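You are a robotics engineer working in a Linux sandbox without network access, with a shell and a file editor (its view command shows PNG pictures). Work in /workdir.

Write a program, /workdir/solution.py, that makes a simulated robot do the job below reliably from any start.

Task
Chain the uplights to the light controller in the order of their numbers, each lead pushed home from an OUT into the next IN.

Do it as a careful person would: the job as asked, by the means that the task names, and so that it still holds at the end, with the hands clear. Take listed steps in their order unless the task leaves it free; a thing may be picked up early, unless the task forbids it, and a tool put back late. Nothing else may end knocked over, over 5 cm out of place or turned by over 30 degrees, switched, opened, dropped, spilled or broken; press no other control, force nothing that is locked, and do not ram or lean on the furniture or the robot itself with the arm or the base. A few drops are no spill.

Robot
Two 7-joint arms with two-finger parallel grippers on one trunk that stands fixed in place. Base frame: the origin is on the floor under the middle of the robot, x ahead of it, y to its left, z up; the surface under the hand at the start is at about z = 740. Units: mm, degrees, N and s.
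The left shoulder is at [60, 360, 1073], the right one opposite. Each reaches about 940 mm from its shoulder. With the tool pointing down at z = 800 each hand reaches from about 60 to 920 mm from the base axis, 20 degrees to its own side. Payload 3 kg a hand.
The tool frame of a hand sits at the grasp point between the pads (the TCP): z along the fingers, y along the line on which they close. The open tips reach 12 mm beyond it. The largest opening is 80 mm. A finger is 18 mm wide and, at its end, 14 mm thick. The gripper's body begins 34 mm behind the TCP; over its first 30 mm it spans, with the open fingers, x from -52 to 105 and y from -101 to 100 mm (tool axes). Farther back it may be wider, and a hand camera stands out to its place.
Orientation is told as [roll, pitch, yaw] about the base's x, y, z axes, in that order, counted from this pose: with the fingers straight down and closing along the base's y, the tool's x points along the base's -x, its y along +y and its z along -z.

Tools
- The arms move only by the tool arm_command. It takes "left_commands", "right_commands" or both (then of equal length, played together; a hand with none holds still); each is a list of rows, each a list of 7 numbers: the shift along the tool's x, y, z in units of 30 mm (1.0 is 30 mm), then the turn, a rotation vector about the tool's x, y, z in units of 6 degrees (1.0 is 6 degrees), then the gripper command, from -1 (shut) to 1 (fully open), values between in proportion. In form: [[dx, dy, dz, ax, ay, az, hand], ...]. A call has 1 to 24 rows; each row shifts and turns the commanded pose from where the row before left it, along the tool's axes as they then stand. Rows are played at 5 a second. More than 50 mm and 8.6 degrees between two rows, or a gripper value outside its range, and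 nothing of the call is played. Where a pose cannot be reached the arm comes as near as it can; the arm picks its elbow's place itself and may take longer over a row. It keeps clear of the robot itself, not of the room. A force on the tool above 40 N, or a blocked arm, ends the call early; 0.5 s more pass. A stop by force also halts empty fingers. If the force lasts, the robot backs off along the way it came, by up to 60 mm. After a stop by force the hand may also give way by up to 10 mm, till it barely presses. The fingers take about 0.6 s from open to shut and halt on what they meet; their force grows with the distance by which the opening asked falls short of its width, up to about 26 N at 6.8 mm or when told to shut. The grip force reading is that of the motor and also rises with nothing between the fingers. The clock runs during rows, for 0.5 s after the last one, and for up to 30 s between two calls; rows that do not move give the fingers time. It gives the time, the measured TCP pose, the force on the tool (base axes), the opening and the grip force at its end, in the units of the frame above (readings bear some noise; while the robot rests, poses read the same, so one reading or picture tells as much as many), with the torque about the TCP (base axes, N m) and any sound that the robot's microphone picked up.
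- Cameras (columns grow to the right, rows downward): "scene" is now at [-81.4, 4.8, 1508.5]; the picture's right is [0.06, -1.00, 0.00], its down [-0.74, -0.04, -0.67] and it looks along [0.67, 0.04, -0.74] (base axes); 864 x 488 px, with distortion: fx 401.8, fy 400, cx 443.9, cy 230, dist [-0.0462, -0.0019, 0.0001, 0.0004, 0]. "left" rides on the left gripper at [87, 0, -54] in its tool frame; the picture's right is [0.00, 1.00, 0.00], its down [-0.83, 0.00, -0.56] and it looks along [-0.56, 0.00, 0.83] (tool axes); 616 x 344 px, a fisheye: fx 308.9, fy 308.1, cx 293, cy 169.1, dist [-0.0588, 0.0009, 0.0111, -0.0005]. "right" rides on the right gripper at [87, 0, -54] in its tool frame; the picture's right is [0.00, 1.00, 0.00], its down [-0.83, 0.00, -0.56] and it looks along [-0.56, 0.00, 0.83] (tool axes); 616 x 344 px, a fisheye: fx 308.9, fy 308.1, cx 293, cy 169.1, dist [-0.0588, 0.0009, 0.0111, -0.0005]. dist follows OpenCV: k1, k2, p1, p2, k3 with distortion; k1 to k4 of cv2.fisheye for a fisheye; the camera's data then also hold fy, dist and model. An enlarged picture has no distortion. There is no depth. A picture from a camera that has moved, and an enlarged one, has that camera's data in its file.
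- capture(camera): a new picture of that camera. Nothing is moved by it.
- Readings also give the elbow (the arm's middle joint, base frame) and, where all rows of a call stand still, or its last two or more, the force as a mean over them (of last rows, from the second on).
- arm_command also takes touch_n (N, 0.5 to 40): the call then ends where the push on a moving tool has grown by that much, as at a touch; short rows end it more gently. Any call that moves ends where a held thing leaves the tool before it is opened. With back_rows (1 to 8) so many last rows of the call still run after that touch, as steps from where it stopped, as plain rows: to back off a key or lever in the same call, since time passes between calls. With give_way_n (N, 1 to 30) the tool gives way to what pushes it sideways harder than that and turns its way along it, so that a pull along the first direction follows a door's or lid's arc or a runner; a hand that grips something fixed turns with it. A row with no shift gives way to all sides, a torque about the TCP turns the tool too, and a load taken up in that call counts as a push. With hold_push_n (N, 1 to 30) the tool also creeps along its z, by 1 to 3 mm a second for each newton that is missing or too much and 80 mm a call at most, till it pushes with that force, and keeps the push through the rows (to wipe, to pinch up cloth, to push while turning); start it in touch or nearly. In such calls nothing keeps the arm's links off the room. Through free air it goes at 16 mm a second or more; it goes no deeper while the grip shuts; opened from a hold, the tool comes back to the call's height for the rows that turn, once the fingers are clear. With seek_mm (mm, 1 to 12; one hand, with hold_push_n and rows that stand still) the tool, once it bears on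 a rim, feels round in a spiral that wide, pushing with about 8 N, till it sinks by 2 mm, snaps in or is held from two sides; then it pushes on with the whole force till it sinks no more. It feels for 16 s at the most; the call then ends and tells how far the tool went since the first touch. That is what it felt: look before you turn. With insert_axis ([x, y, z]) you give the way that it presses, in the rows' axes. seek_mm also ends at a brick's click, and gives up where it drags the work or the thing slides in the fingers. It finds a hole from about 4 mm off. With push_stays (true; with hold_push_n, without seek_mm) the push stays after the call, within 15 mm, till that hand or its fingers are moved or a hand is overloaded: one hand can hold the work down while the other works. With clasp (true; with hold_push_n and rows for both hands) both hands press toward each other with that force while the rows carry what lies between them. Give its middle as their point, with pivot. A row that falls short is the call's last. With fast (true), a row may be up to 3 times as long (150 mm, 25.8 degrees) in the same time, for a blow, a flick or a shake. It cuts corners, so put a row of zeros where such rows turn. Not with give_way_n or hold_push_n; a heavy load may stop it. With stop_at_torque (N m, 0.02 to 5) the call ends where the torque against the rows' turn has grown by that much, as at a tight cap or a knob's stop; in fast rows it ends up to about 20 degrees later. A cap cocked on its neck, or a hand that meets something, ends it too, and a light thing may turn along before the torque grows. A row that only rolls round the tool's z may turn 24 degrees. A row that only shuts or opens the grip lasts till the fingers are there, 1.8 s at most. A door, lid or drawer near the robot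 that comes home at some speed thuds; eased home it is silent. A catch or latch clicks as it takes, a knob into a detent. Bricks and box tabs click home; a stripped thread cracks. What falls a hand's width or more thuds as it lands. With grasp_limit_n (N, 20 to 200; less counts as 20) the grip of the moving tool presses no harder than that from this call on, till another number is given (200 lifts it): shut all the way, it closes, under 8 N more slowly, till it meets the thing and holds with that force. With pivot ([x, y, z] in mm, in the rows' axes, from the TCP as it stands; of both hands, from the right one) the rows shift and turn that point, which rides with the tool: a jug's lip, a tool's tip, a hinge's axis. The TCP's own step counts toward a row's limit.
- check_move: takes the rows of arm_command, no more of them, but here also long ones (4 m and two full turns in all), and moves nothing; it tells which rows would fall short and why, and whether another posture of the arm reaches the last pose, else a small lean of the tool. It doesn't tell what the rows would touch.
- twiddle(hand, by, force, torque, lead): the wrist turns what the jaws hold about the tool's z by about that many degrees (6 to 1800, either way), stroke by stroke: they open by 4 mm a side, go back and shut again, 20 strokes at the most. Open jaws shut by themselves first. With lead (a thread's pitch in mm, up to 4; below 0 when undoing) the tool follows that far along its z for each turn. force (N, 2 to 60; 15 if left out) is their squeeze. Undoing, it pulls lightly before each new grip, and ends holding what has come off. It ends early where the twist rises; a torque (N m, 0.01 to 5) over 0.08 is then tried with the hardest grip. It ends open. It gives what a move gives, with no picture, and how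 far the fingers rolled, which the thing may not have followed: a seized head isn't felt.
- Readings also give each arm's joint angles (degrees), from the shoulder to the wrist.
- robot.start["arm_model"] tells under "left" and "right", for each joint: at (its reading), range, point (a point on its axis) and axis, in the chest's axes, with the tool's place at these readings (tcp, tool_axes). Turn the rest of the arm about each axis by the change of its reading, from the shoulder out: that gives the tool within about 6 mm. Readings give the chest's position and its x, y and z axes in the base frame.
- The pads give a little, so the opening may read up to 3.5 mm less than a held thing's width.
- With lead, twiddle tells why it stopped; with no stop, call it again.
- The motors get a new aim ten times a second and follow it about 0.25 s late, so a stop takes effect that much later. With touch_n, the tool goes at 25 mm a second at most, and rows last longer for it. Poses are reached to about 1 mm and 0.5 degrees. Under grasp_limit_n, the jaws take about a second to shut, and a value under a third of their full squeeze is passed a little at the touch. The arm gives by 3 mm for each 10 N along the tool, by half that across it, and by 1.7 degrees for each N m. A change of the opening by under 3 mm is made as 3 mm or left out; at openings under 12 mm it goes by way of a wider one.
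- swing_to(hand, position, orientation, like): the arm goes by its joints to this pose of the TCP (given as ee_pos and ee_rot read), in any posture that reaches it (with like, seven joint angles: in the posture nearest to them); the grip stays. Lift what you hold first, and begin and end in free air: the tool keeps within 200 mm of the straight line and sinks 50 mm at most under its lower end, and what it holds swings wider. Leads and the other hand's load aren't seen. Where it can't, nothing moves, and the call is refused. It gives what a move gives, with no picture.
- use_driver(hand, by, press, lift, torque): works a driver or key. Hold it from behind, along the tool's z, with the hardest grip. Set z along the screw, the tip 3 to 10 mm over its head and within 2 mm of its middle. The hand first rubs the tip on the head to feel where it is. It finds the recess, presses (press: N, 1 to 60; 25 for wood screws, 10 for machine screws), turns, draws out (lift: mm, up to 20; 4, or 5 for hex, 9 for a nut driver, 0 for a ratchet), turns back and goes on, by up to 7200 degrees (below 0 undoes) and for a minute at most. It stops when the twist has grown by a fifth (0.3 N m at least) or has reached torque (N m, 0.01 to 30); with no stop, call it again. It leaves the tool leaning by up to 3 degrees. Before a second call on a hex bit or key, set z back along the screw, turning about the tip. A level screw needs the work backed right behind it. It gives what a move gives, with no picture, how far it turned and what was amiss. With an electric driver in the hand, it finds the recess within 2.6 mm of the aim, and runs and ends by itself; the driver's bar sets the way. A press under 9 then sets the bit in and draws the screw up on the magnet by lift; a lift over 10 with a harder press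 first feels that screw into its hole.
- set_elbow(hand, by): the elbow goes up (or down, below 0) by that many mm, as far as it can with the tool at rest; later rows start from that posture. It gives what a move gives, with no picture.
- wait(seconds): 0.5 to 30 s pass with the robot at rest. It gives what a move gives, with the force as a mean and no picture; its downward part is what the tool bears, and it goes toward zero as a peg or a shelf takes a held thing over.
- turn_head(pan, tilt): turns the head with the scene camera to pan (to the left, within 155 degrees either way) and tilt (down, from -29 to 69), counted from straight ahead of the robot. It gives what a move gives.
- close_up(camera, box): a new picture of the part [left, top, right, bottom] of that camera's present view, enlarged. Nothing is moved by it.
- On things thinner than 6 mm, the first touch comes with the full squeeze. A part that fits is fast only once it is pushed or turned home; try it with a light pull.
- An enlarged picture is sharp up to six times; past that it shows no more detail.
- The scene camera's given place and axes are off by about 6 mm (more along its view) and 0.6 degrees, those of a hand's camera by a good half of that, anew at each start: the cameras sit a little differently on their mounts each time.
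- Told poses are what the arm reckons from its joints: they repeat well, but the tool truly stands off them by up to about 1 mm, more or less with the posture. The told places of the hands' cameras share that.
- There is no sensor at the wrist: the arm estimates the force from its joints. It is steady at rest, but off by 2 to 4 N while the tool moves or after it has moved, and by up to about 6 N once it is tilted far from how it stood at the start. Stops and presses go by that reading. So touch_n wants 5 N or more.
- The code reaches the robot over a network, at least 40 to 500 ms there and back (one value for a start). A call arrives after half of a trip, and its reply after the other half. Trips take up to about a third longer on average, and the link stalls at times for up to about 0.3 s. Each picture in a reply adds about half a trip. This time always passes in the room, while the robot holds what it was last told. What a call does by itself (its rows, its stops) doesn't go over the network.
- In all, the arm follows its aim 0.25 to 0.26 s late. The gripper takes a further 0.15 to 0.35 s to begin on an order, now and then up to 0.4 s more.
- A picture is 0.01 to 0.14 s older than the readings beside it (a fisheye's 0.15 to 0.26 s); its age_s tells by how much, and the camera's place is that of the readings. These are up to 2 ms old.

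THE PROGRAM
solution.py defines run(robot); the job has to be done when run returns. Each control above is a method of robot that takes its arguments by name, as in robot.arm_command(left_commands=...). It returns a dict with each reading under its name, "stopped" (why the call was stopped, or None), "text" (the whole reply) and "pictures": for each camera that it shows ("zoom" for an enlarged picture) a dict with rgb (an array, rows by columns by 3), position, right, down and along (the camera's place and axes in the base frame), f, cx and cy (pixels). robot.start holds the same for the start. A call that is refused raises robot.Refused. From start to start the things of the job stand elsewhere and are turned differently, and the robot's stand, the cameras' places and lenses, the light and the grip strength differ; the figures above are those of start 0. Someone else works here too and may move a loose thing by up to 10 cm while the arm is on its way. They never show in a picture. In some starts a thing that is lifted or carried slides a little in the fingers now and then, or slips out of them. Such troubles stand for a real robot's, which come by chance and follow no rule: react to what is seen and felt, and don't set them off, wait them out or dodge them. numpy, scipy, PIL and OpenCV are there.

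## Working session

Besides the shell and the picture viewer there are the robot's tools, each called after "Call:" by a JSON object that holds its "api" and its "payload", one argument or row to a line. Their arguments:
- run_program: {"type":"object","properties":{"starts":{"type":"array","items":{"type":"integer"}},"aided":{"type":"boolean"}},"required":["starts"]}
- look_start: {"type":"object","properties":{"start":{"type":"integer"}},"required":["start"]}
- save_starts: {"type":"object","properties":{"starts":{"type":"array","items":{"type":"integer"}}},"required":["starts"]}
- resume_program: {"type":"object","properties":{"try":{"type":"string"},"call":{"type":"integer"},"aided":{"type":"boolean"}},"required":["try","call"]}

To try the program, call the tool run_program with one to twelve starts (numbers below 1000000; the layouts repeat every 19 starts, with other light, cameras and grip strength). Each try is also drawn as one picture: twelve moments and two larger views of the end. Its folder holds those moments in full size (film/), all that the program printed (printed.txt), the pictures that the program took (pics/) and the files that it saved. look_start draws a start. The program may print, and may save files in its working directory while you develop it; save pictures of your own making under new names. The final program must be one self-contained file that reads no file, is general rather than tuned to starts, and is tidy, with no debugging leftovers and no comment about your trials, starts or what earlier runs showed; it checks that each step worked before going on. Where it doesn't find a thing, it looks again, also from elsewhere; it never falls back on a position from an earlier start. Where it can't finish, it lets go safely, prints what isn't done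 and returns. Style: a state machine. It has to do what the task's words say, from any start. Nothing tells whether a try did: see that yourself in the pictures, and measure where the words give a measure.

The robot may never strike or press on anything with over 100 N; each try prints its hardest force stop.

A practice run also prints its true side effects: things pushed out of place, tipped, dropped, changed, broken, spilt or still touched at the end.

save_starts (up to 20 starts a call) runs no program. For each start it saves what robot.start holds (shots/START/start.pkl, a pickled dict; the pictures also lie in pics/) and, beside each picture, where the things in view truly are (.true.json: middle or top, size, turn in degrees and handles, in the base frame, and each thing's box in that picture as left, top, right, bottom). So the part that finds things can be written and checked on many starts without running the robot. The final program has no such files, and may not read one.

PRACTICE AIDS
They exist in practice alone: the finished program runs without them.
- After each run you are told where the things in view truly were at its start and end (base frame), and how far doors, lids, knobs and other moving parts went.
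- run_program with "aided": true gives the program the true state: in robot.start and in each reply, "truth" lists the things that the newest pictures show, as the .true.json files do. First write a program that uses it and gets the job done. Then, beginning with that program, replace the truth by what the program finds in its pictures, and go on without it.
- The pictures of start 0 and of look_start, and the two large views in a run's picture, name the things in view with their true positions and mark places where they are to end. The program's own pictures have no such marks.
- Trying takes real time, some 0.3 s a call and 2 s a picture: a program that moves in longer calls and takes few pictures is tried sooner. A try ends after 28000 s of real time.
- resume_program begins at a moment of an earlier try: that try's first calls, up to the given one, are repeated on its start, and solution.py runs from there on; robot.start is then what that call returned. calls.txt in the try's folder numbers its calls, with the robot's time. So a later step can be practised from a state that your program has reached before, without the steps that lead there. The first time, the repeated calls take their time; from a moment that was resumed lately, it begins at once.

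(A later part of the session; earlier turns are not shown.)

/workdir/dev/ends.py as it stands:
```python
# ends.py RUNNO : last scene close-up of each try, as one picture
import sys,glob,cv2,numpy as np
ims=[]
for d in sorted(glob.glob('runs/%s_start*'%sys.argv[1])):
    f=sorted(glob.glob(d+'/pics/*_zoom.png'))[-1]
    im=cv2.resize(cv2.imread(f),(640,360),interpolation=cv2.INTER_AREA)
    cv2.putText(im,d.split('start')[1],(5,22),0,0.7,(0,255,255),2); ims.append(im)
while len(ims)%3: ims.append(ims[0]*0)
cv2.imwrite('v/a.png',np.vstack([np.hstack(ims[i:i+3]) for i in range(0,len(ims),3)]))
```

Call:
{"api": "run_program", "payload": {
  "starts": [760423,512282,583059,833246,939087,785490,828457,215109,794910,37692]
}}

```text
start 760423: the program ran to its end; ended at 603 s after 255 calls; force stops 1, the hardest at 40 N; side effects: none; picture: runs/042_start760423/film.png
truly, at the start (base frame, mm): red lead middle [453.0, 202.0, 743.0]; red plug middle [510.0, 356.0, 747.0], turned -60.0 degrees; red plug middle [615.0, 175.0, 747.0], turned -60.0 degrees; blue lead middle [451.0, -59.0, 743.0]; blue plug middle [548.0, 80.0, 747.0], turned -68.0 degrees; blue plug middle [594.0, -112.0, 747.0], turned -68.0 degrees; yellow lead middle [493.0, -252.0, 743.0]; yellow plug middle [642.0, -185.0, 747.0], turned -104.0 degrees; yellow plug middle [590.0, -386.0, 747.0], turned -106.0 degrees; uplight middle [749.0, -299.0, 819.0], turned -89.0 degrees; uplight middle [770.0, 35.0, 819.0], turned -88.0 degrees; light controller middle [801.0, 236.0, 785.0], turned -86.0 degrees; uplight middle [811.0, -126.0, 819.0], turned -101.0 degrees
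truly, at the end (base frame, mm): red lead middle [619.0, 56.0, 773.0]; red plug middle [726.0, 187.0, 790.0], turned -87.0 degrees; red plug middle [749.0, -82.0, 790.0], turned -101.0 degrees; blue lead middle [596.0, -50.0, 764.0]; blue plug middle [709.0, 49.0, 790.0], turned -78.0 degrees; blue plug middle [736.0, -142.0, 790.0], turned -102.0 degrees; yellow lead middle [582.0, -144.0, 766.0]; yellow plug middle [723.0, -12.0, 790.0], turned -77.0 degrees; yellow plug middle [677.0, -269.0, 790.0], turned -89.0 degrees

start 512282: the program ran to its end; ended at 637 s after 324 calls; force stops 1, the hardest at 40 N; side effects: none; picture: runs/042_start512282/film.png
truly, at the start (base frame, mm): red lead middle [477.0, 185.0, 743.0]; red plug middle [564.0, 324.0, 747.0], turned -72.0 degrees; red plug middle [630.0, 125.0, 747.0], turned -72.0 degrees; blue lead middle [476.0, -170.0, 744.0]; blue plug middle [614.0, -79.0, 747.0], turned -96.0 degrees; blue plug middle [591.0, -289.0, 748.0], turned -96.0 degrees; yellow lead middle [530.0, -351.0, 743.0]; yellow plug middle [683.0, -289.0, 747.0], turned -108.0 degrees; yellow plug middle [619.0, -489.0, 747.0], turned -108.0 degrees; light controller middle [786.0, 178.0, 785.0], turned -94.0 degrees; uplight middle [807.0, -1.0, 819.0], turned -87.0 degrees; uplight middle [772.0, -153.0, 819.0], turned -99.0 degrees; uplight middle [850.0, -334.0, 819.0], turned -94.0 degrees
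truly, at the end (base frame, mm): red lead middle [592.0, 31.0, 765.0]; red plug middle [705.0, 138.0, 790.0], turned -94.0 degrees; red plug middle [718.0, -103.0, 790.0], turned -105.0 degrees; blue lead middle [593.0, -48.0, 764.0]; blue plug middle [735.0, 27.0, 790.0], turned -87.0 degrees; blue plug middle [703.0, -163.0, 790.0], turned -105.0 degrees; yellow lead middle [698.0, -137.0, 795.0]; yellow plug middle [738.0, -35.0, 790.0], turned 93.0 degrees; yellow plug middle [782.0, -298.0, 790.0], turned -94.0 degrees
Setback in take: the fingers met something above the yellow plug
Setback in take: the fingers met something above the yellow plug

start 583059: the program ran to its end; ended at 483 s after 232 calls; force stops 0; side effects: none; picture: runs/042_start583059/film.png
truly, at the start (base frame, mm): red lead middle [403.0, 395.0, 737.0]; red plug middle [540.0, 484.0, 747.0], turned -96.0 degrees; red plug middle [517.0, 278.0, 747.0], turned -96.0 degrees; blue lead middle [470.0, 40.0, 744.0]; blue plug middle [590.0, 141.0, 747.0], turned -89.0 degrees; blue plug middle [605.0, -57.0, 747.0], turned -89.0 degrees; yellow lead middle [499.0, -52.0, 743.0]; yellow plug middle [597.0, 80.0, 747.0], turned -77.0 degrees; yellow plug middle [648.0, -124.0, 747.0], turned -78.0 degrees; uplight middle [756.0, 198.0, 819.0], turned -91.0 degrees; light controller middle [796.0, 374.0, 785.0], turned -83.0 degrees; uplight middle [774.0, 40.0, 819.0], turned -83.0 degrees; uplight middle [832.0, -142.0, 819.0], turned -113.0 degrees
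truly, at the end (base frame, mm): red lead middle [596.0, 186.0, 770.0]; red plug middle [725.0, 320.0, 790.0], turned -83.0 degrees; red plug middle [701.0, 62.0, 790.0], turned -83.0 degrees; blue lead middle [580.0, 108.0, 763.0]; blue plug middle [687.0, 231.0, 790.0], turned -91.0 degrees; blue plug middle [708.0, 1.0, 790.0], turned -84.0 degrees; yellow lead middle [624.0, 29.0, 763.0]; yellow plug middle [686.0, 169.0, 790.0], turned -91.0 degrees; yellow plug middle [780.0, -109.0, 790.0], turned -99.0 degrees

start 833246: the program ran to its end; ended at 572 s after 264 calls; force stops 0; side effects: none; picture: runs/042_start833246/film.png
truly, at the start (base frame, mm): red lead middle [599.0, 282.0, 743.0]; red plug middle [753.0, 338.0, 747.0], turned -110.0 degrees; red plug middle [682.0, 141.0, 747.0], turned -110.0 degrees; blue lead middle [495.0, -200.0, 743.0]; blue plug middle [622.0, -95.0, 747.0], turned -90.0 degrees; blue plug middle [622.0, -305.0, 747.0], turned -90.0 degrees; yellow lead middle [410.0, -218.0, 738.0]; yellow plug middle [560.0, -153.0, 748.0], turned -106.0 degrees; yellow plug middle [502.0, -352.0, 747.0], turned -105.0 degrees; uplight middle [800.0, -341.0, 819.0], turned -93.0 degrees; light controller middle [807.0, 195.0, 785.0], turned -89.0 degrees; uplight middle [803.0, 9.0, 819.0], turned -82.0 degrees; uplight middle [787.0, -160.0, 819.0], turned -110.0 degrees
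truly, at the end (base frame, mm): red lead middle [615.0, 22.0, 768.0]; red plug middle [730.0, 149.0, 790.0], turned -89.0 degrees; red plug middle [731.0, -107.0, 790.0], turned -109.0 degrees; blue lead middle [595.0, -53.0, 763.0]; blue plug middle [730.0, 31.0, 790.0], turned -83.0 degrees; blue plug middle [711.0, -165.0, 790.0], turned -109.0 degrees; yellow lead middle [617.0, -174.0, 778.0]; yellow plug middle [732.0, -307.0, 790.0], turned 87.0 degrees; yellow plug middle [738.0, -31.0, 790.0], turned -82.0 degrees

start 939087: the program ran to its end; ended at 514 s after 227 calls; force stops 0; side effects: none; picture: runs/042_start939087/film.png
truly, at the start (base frame, mm): red lead middle [491.0, 255.0, 743.0]; red plug middle [586.0, 389.0, 747.0], turned -75.0 degrees; red plug middle [640.0, 187.0, 747.0], turned -75.0 degrees; blue lead middle [549.0, 24.0, 743.0]; blue plug middle [665.0, 141.0, 747.0], turned -85.0 degrees; blue plug middle [685.0, -68.0, 747.0], turned -85.0 degrees; yellow lead middle [517.0, -211.0, 743.0]; yellow plug middle [669.0, -148.0, 747.0], turned -107.0 degrees; yellow plug middle [607.0, -348.0, 747.0], turned -107.0 degrees; light controller middle [822.0, 261.0, 785.0], turned -84.0 degrees; uplight middle [818.0, 77.0, 819.0], turned -91.0 degrees; uplight middle [857.0, -226.0, 819.0], turned -86.0 degrees
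truly, at the end (base frame, mm): red lead middle [643.0, 81.0, 769.0]; red plug middle [749.0, 208.0, 790.0], turned -84.0 degrees; red plug middle [778.0, -38.0, 790.0], turned -94.0 degrees; blue lead middle [638.0, 6.0, 763.0]; blue plug middle [749.0, 109.0, 790.0], turned -91.0 degrees; blue plug middle [773.0, -100.0, 790.0], turned -94.0 degrees; yellow lead middle [650.0, -84.0, 767.0]; yellow plug middle [748.0, 47.0, 790.0], turned -91.0 degrees; yellow plug middle [785.0, -200.0, 790.0], turned -86.0 degrees

start 785490: the program ran to its end; ended at 543 s after 246 calls; force stops 0; side effects: none; picture: runs/042_start785490/film.png
truly, at the start (base frame, mm): red lead middle [465.0, 207.0, 741.0]; red plug middle [609.0, 284.0, 747.0], turned -101.0 degrees; red plug middle [570.0, 80.0, 748.0], turned -102.0 degrees; blue lead middle [534.0, 74.0, 743.0]; blue plug middle [673.0, 163.0, 747.0], turned -97.0 degrees; blue plug middle [647.0, -46.0, 747.0], turned -97.0 degrees; yellow lead middle [639.0, -364.0, 743.0]; yellow plug middle [725.0, -223.0, 747.0], turned -71.0 degrees; yellow plug middle [793.0, -422.0, 747.0], turned -71.0 degrees
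truly, at the end (base frame, mm): red lead middle [647.0, 113.0, 768.0]; red plug middle [756.0, 235.0, 790.0], turned -87.0 degrees; red plug middle [777.0, -22.0, 790.0], turned -104.0 degrees; blue lead middle [641.0, 29.0, 762.0]; blue plug middle [769.0, 117.0, 790.0], turned -85.0 degrees; blue plug middle [763.0, -82.0, 790.0], turned -104.0 degrees; yellow lead middle [684.0, -74.0, 777.0]; yellow plug middle [832.0, -196.0, 790.0], turned 81.0 degrees; yellow plug middle [776.0, 55.0, 790.0], turned -85.0 degrees

start 828457: the program ran to its end; ended at 527 s after 239 calls; force stops 0; side effects: none; picture: runs/042_start828457/film.png
truly, at the start (base frame, mm): red lead middle [510.0, 377.0, 743.0]; red plug middle [670.0, 415.0, 747.0], turned -116.0 degrees; red plug middle [577.0, 227.0, 747.0], turned -116.0 degrees; blue lead middle [432.0, -6.0, 743.0]; blue plug middle [507.0, 141.0, 747.0], turned -67.0 degrees; blue plug middle [589.0, -52.0, 747.0], turned -67.0 degrees; yellow lead middle [487.0, -342.0, 743.0]; yellow plug middle [567.0, -198.0, 747.0], turned -69.0 degrees; yellow plug middle [644.0, -393.0, 747.0], turned -69.0 degrees; uplight middle [691.0, -236.0, 819.0], turned -84.0 degrees; uplight middle [718.0, -78.0, 819.0], turned -96.0 degrees; uplight middle [713.0, 92.0, 819.0], turned -83.0 degrees; light controller middle [732.0, 290.0, 785.0], turned -90.0 degrees
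truly, at the end (base frame, mm): red lead middle [539.0, 107.0, 772.0]; red plug middle [654.0, 245.0, 790.0], turned -90.0 degrees; red plug middle [650.0, -40.0, 790.0], turned -96.0 degrees; blue lead middle [519.0, 5.0, 763.0]; blue plug middle [640.0, 114.0, 790.0], turned -83.0 degrees; blue plug middle [645.0, -102.0, 790.0], turned -95.0 degrees; yellow lead middle [517.0, -84.0, 769.0]; yellow plug middle [648.0, 53.0, 790.0], turned -83.0 degrees; yellow plug middle [618.0, -212.0, 790.0], turned -85.0 degrees

start 215109: the program ran to its end; ended at 386 s after 202 calls; force stops 0; side effects: none; picture: runs/042_start215109/film.png
truly, at the start (base frame, mm): red lead middle [431.0, 326.0, 742.0]; red plug middle [590.0, 366.0, 747.0], turned -116.0 degrees; red plug middle [500.0, 177.0, 747.0], turned -115.0 degrees; blue lead middle [499.0, 46.0, 743.0]; blue plug middle [640.0, 131.0, 747.0], turned -98.0 degrees; blue plug middle [609.0, -77.0, 747.0], turned -98.0 degrees; yellow lead middle [511.0, -302.0, 743.0]; yellow plug middle [549.0, -142.0, 747.0], turned -53.0 degrees; yellow plug middle [675.0, -310.0, 747.0], turned -53.0 degrees; uplight middle [802.0, -211.0, 819.0], turned -89.0 degrees; uplight middle [808.0, -61.0, 819.0], turned -98.0 degrees
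truly, at the end (base frame, mm): red lead middle [612.0, 122.0, 770.0]; red plug middle [709.0, 261.0, 790.0], turned -90.0 degrees; red plug middle [743.0, -21.0, 790.0], turned -97.0 degrees; blue lead middle [609.0, 35.0, 764.0]; blue plug middle [727.0, 133.0, 790.0], turned -95.0 degrees; blue plug middle [735.0, -83.0, 790.0], turned -98.0 degrees; yellow lead middle [611.0, -54.0, 767.0]; yellow plug middle [722.0, 71.0, 790.0], turned -95.0 degrees; yellow plug middle [732.0, -182.0, 790.0], turned -89.0 degrees

start 794910: the program ran to its end; ended at 510 s after 265 calls; force stops 0; side effects: none; picture: runs/042_start794910/film.png
truly, at the start (base frame, mm): red lead middle [361.0, 252.0, 739.0]; red plug middle [478.0, 367.0, 747.0], turned -85.0 degrees; red plug middle [495.0, 160.0, 747.0], turned -85.0 degrees; blue lead middle [469.0, 36.0, 743.0]; blue plug middle [595.0, 142.0, 747.0], turned -90.0 degrees; blue plug middle [596.0, -68.0, 747.0], turned -90.0 degrees; yellow lead middle [552.0, -280.0, 743.0]; yellow plug middle [706.0, -221.0, 747.0], turned -109.0 degrees; yellow plug middle [638.0, -420.0, 747.0], turned -109.0 degrees; uplight middle [719.0, 93.0, 819.0], turned -82.0 degrees; light controller middle [736.0, 287.0, 785.0], turned -87.0 degrees; uplight middle [718.0, -59.0, 819.0], turned -91.0 degrees
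truly, at the end (base frame, mm): red lead middle [538.0, 105.0, 770.0]; red plug middle [661.0, 238.0, 790.0], turned -87.0 degrees; red plug middle [649.0, -27.0, 790.0], turned -91.0 degrees; blue lead middle [522.0, 8.0, 762.0]; blue plug middle [646.0, 114.0, 790.0], turned -82.0 degrees; blue plug middle [647.0, -89.0, 790.0], turned -91.0 degrees; yellow lead middle [591.0, -101.0, 780.0]; yellow plug middle [757.0, -193.0, 790.0], turned 98.0 degrees; yellow plug middle [655.0, 52.0, 790.0], turned -81.0 degrees
Setback in aim: the yellow plug is hidden or sits badly in the fingers

start 37692: the program ran to its end; ended at 565 s after 284 calls; force stops 0; side effects: none; picture: runs/042_start37692/film.png
truly, at the start (base frame, mm): red lead middle [518.0, 259.0, 743.0]; red plug middle [596.0, 403.0, 747.0], turned -68.0 degrees; red plug middle [674.0, 208.0, 747.0], turned -68.0 degrees; blue lead middle [509.0, 17.0, 743.0]; blue plug middle [638.0, 113.0, 747.0], turned -94.0 degrees; blue plug middle [632.0, -103.0, 747.0], turned -98.0 degrees; yellow lead middle [564.0, -188.0, 744.0]; yellow plug middle [630.0, -28.0, 747.0], turned -59.0 degrees; yellow plug middle [720.0, -228.0, 747.0], turned -61.0 degrees; uplight middle [814.0, -65.0, 819.0], turned -87.0 degrees; uplight middle [885.0, -258.0, 819.0], turned -115.0 degrees
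truly, at the end (base frame, mm): red lead middle [637.0, 107.0, 764.0]; red plug middle [753.0, 232.0, 790.0], turned -94.0 degrees; red plug middle [750.0, -28.0, 790.0], turned -93.0 degrees; blue lead middle [650.0, 33.0, 763.0]; blue plug middle [791.0, 129.0, 790.0], turned -95.0 degrees; blue plug middle [748.0, -90.0, 790.0], turned -93.0 degrees; yellow lead middle [692.0, -59.0, 778.0]; yellow plug middle [785.0, 67.0, 790.0], turned -95.0 degrees; yellow plug middle [833.0, -208.0, 790.0], turned -109.0 degrees
```

```bash
cd /workdir && python3 dev/ends.py 042 && ls runs | grep ^042 && for d in runs/042_*; do echo "== $d"; cat $d/printed.txt; done
```

```text
042_start215109
042_start37692
042_start512282
042_start583059
042_start760423
042_start785490
042_start794910
042_start828457
042_start833246
042_start939087
== runs/042_start215109
== runs/042_start37692
== runs/042_start512282
Setback in take: the fingers met something above the yellow plug
Setback in take: the fingers met something above the yellow plug
== runs/042_start583059
== runs/042_start760423
== runs/042_start785490
== runs/042_start794910
Setback in aim: the yellow plug is hidden or sits badly in the fingers
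== runs/042_start828457
== runs/042_start833246
== runs/042_start939087
```

View /workdir/v/a.png

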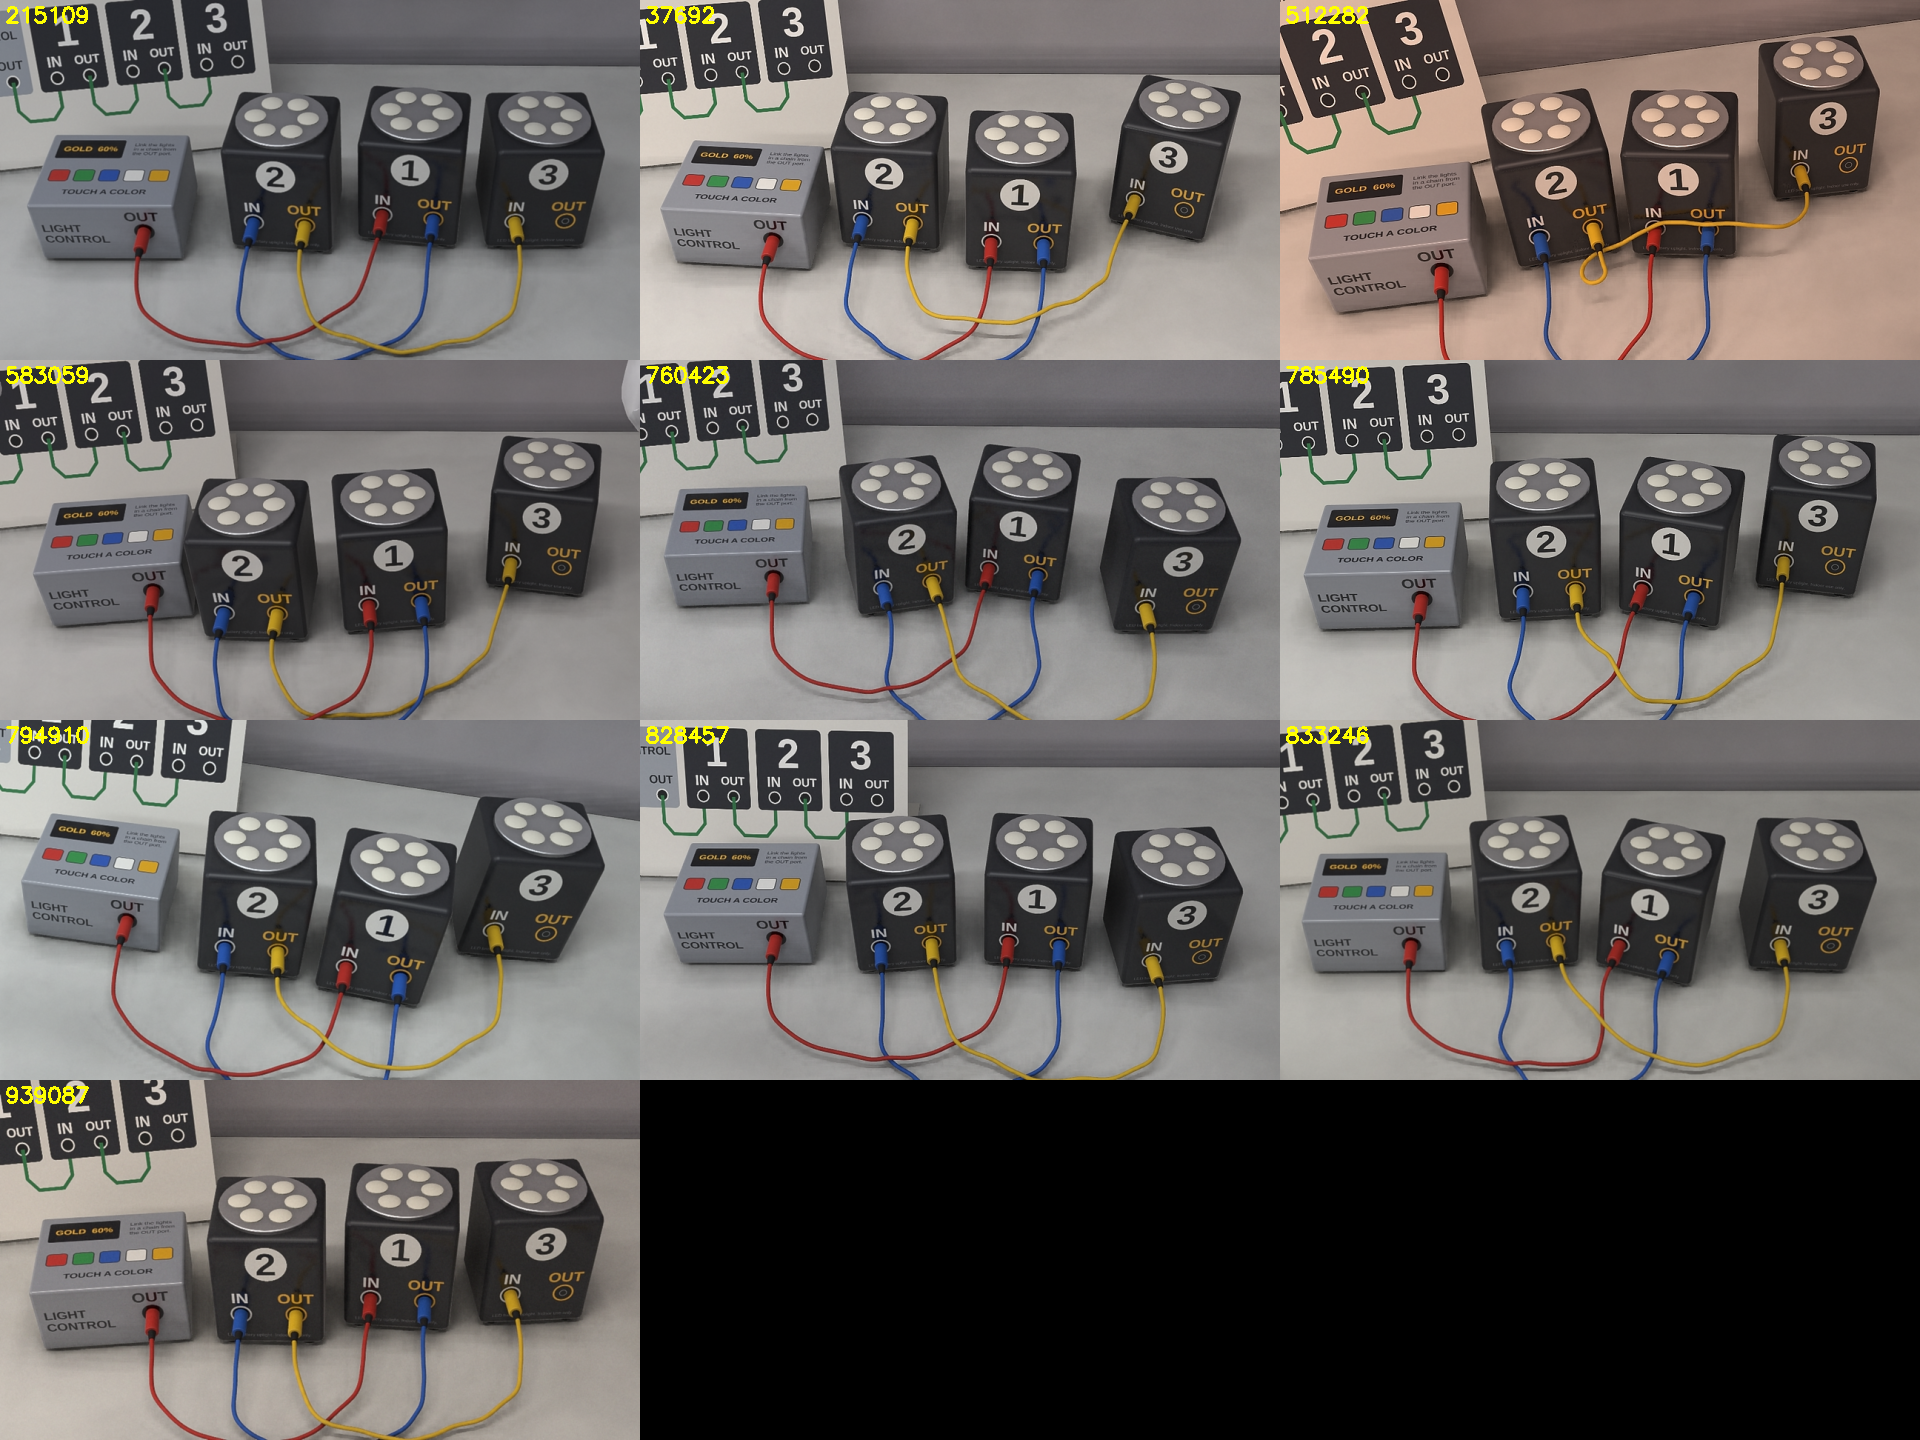

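```bash
cd /workdir; cat dev/ends.py; for s in 760423 512282; do echo == $s $((s % 19)); grep -n -i -E "stop|force" runs/042_start$s/calls.txt | head; done; head -5 runs/042_start760423/calls.txt | cut -c1-400
```

```text
# ends.py RUNNO : last scene close-up of each try, as one picture
import sys,glob,cv2,numpy as np
ims=[]
for d in sorted(glob.glob('runs/%s_start*'%sys.argv[1])):
    f=sorted(glob.glob(d+'/pics/*_zoom.png'))[-1]
    im=cv2.resize(cv2.imread(f),(640,360),interpolation=cv2.INTER_AREA)
    cv2.putText(im,d.split('start')[1],(5,22),0,0.7,(0,255,255),2); ims.append(im)
while len(ims)%3: ims.append(ims[0]*0)
cv2.imwrite('v/a.png',np.vstack([np.hstack(ims[i:i+3]) for i in range(0,len(ims),3)]))
== 760423 5
== 512282 4
1 2.5 s swing_to
2 4.4 s swing_to
3 5.9 s turn_head
4 6.3 s capture
5 9.2 s close_up
```

```bash
cd /workdir && ls runs/042_start512282 runs/042_start512282/pics | head -100; cat runs/042_start512282/calls.txt | awk '{printf "%s:%s:%s  ", $1,$2,$4} END {print ""}'
```

```text
runs/042_start512282:
calls.txt
film
film.png
pics
printed.txt
solution.py

runs/042_start512282/pics:
000_left.json
000_left.png
000_right.json
000_right.png
000_scene.json
000_scene.png
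005_scene.json
005_scene.png
006_zoom.json
006_zoom.png
010_zoom.json
010_zoom.png
013_zoom.json
013_zoom.png
017_zoom.json
017_zoom.png
020_zoom.json
020_zoom.png
027_zoom.json
027_zoom.png
030_zoom.json
030_zoom.png
034_zoom.json
034_zoom.png
037_zoom.json
037_zoom.png
041_zoom.json
041_zoom.png
042_zoom.json
042_zoom.png
055_zoom.json
055_zoom.png
056_zoom.json
056_zoom.png
058_zoom.json
058_zoom.png
062_zoom.json
062_zoom.png
071_zoom.json
071_zoom.png
093_zoom.json
093_zoom.png
094_zoom.json
094_zoom.png
095_zoom.json
095_zoom.png
099_zoom.json
099_zoom.png
115_zoom.json
115_zoom.png
116_zoom.json
116_zoom.png
118_zoom.json
118_zoom.png
121_zoom.json
121_zoom.png
136_zoom.json
136_zoom.png
137_zoom.json
137_zoom.png
138_zoom.json
138_zoom.png
142_zoom.json
142_zoom.png
158_zoom.json
158_zoom.png
159_zoom.json
159_zoom.png
160_zoom.json
160_zoom.png
164_zoom.json
164_zoom.png
173_zoom.json
173_zoom.png
191_zoom.json
191_zoom.png
192_zoom.json
192_zoom.png
193_zoom.json
193_zoom.png
197_zoom.json
197_zoom.png
206_zoom.json
206_zoom.png
222_zoom.json
222_zoom.png
223_zoom.json
223_zoom.png
224_zoom.json
224_zoom.png
228_zoom.json
1:2.7:swing_to  2:4.2:swing_to  3:5.3:turn_head  4:5.4:capture  5:7.8:close_up  6:13.6:arm_command  7:14.5:arm_command  8:14.6:close_up  9:17.3:arm_command  10:18.2:arm_command  11:18.3:close_up  12:20.2:arm_command  13:21.1:arm_command  14:21.2:close_up  15:23.9:arm_command  16:24.9:arm_command  17:24.9:close_up  18:31.1:arm_command  19:33.6:swing_to  20:37.5:arm_command  21:38.5:arm_command  22:38.6:close_up  23:41.2:arm_command  24:42.3:arm_command  25:42.4:close_up  26:44.3:arm_command  27:45.2:arm_command  28:45.3:close_up  29:48.0:arm_command  30:49.0:arm_command  31:49.0:close_up  32:55.5:arm_command  33:57.7:swing_to  34:57.9:close_up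  35:60.5:close_up  36:78.3:swing_to  37:80.2:arm_command  38:82.0:arm_command  39:84.8:arm_command  40:86.0:arm_command  41:87.1:arm_command  42:89.3:arm_command  43:90.3:arm_command  44:94.5:swing_to  45:94.5:close_up  46:97.2:close_up  47:100.0:close_up  48:104.8:swing_to  49:105.8:arm_command  50:105.8:close_up  51:109.1:arm_command  52:110.1:arm_command  53:111.6:arm_command  54:112.8:arm_command  55:114.4:arm_command  56:116.4:arm_command  57:117.3:arm_command  58:117.4:close_up  59:121.5:arm_command  60:122.5:arm_command  61:123.2:arm_command  62:126.0:arm_command  63:128.2:arm_command  64:130.4:arm_command  65:132.8:arm_command  66:135.0:arm_command  67:137.2:arm_command  68:139.4:arm_command  69:141.7:arm_command  70:143.9:arm_command  71:145.4:arm_command  72:147.6:arm_command  73:148.6:arm_command  74:151.7:swing_to  75:151.8:close_up  76:154.3:close_up  77:156.7:close_up  78:160.2:swing_to  79:161.2:arm_command  80:161.3:close_up  81:165.7:swing_to  82:168.4:arm_command  83:169.4:arm_command  84:170.2:arm_command  85:171.7:arm_command  86:172.7:arm_command  87:174.3:arm_command  88:176.2:arm_command  89:178.4:arm_command  90:179.4:arm_command  91:182.0:arm_command  92:183.1:arm_command  93:187.4:swing_to  94:187.5:close_up  95:189.2:close_up  96:191.2:close_up  97:194.6:swing_to  98:195.5:arm_command  99:195.6:close_up  100:200.2:swing_to  101:203.0:arm_command  102:203.9:arm_command  103:205.5:arm_command  104:207.1:arm_command  105:208.7:arm_command  106:210.7:arm_command  107:213.1:arm_command  108:214.1:arm_command  109:216.7:arm_command  110:217.6:arm_command  111:221.7:swing_to  112:221.7:close_up  113:223.6:close_up  114:225.6:close_up  115:229.0:swing_to  116:230.1:arm_command  117:230.2:close_up  118:234.1:swing_to  119:236.9:arm_command  120:237.9:arm_command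  121:238.6:arm_command  122:240.2:arm_command  123:241.4:arm_command  124:242.9:arm_command  125:245.1:arm_command  126:247.3:arm_command  127:248.5:arm_command  128:251.1:arm_command  129:252.0:arm_command  130:256.6:swing_to  131:256.6:close_up  132:258.8:close_up  133:261.4:close_up  134:266.3:swing_to  135:267.3:arm_command  136:267.3:close_up  137:270.6:arm_command  138:271.6:arm_command  139:272.4:arm_command  140:274.0:arm_command  141:275.1:arm_command  142:276.7:arm_command  143:278.7:arm_command  144:279.6:arm_command  145:279.7:close_up  146:283.8:arm_command  147:284.8:arm_command  148:285.5:arm_command  149:288.3:arm_command  150:290.5:arm_command  151:292.7:arm_command  152:295.1:arm_command  153:297.2:arm_command  154:299.4:arm_command  155:301.6:arm_command  156:303.8:arm_command  157:305.6:arm_command  158:307.8:arm_command  159:308.8:arm_command  160:312.8:swing_to  161:312.8:close_up  162:314.6:close_up  163:317.0:close_up  164:321.3:swing_to  165:322.3:arm_command  166:322.4:close_up  167:325.4:arm_command  168:326.3:arm_command  169:327.9:arm_command  170:329.1:arm_command  171:331.8:arm_command  172:334.6:arm_command  173:335.6:arm_command  174:335.7:close_up  175:339.3:arm_command  176:340.3:arm_command  177:342.9:arm_command  178:345.3:arm_command  179:347.5:arm_command  180:349.7:arm_command  181:351.9:arm_command  182:354.2:arm_command  183:356.4:arm_command  184:358.8:arm_command  185:360.8:arm_command  186:362.9:arm_command  187:364.1:arm_command  188:367.5:swing_to  189:367.5:close_up  190:369.9:close_up  191:372.0:close_up  192:379.0:swing_to  193:380.0:arm_command  194:380.0:close_up  195:383.1:arm_command  196:384.1:arm_command  197:384.9:arm_command  198:386.4:arm_command  199:387.6:arm_command  200:389.2:arm_command  201:393.4:arm_command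  202:395.6:arm_command  203:397.1:arm_command  204:399.7:arm_command  205:400.7:arm_command  206:404.3:swing_to  207:404.4:close_up  208:406.8:close_up  209:413.9:swing_to  210:414.8:arm_command  211:414.9:close_up  212:418.2:arm_command  213:419.2:arm_command  214:419.9:arm_command  215:421.5:arm_command  216:422.7:arm_command  217:424.2:arm_command  218:426.0:arm_command  219:427.0:arm_command  220:427.0:close_up  221:431.1:arm_command  222:432.0:arm_command  223:432.8:arm_command  224:435.4:arm_command  225:437.6:arm_command  226:440.0:arm_command  227:442.2:arm_command  228:444.4:arm_command  229:446.6:arm_command  230:448.8:arm_command  231:451.0:arm_command  232:453.0:arm_command  233:455.2:arm_command  234:456.1:arm_command  235:459.6:swing_to  236:459.7:close_up  237:461.4:close_up  238:469.1:swing_to  239:470.0:arm_command  240:470.1:close_up  241:473.4:arm_command  242:474.5:arm_command  243:476.2:arm_command  244:478.8:arm_command  245:479.8:arm_command  246:484.2:swing_to  247:485.4:turn_head  248:485.5:capture  249:485.6:close_up  250:488.5:close_up  251:495.3:swing_to  252:496.3:arm_command  253:496.4:close_up  254:499.8:arm_command  255:500.8:arm_command  256:501.5:arm_command  257:503.0:arm_command  258:505.6:arm_command  259:506.6:arm_command  260:510.7:swing_to  261:512.1:turn_head  262:512.2:capture  263:512.3:close_up  264:514.3:close_up  265:521.1:swing_to  266:522.0:arm_command  267:522.1:close_up  268:525.3:arm_command  269:526.2:arm_command  270:527.8:arm_command  271:529.0:arm_command  272:530.5:arm_command  273:533.8:arm_command  274:534.7:arm_command  275:534.8:close_up  276:539.6:arm_command  277:540.6:arm_command  278:543.3:arm_command  279:545.5:arm_command  280:547.7:arm_command  281:549.9:arm_command  282:552.1:arm_command  283:554.3:arm_command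  284:556.5:arm_command  285:558.7:arm_command  286:560.9:arm_command  287:563.1:arm_command  288:565.1:arm_command  289:567.3:arm_command  290:568.2:arm_command  291:571.3:swing_to  292:571.4:close_up  293:574.0:close_up  294:580.7:swing_to  295:581.7:arm_command  296:581.7:close_up  297:585.0:arm_command  298:586.0:arm_command  299:587.5:arm_command  300:588.7:arm_command  301:590.2:arm_command  302:594.3:arm_command  303:595.2:arm_command  304:595.3:close_up  305:598.8:arm_command  306:599.8:arm_command  307:602.7:arm_command  308:604.9:arm_command  309:607.1:arm_command  310:609.4:arm_command  311:611.6:arm_command  312:613.8:arm_command  313:616.0:arm_command  314:618.1:arm_command  315:620.3:arm_command  316:622.5:arm_command  317:624.7:arm_command  318:626.9:arm_command  319:628.5:arm_command  320:630.7:arm_command  321:631.6:arm_command  322:635.1:swing_to  323:635.2:close_up  324:637.4:close_up  
```

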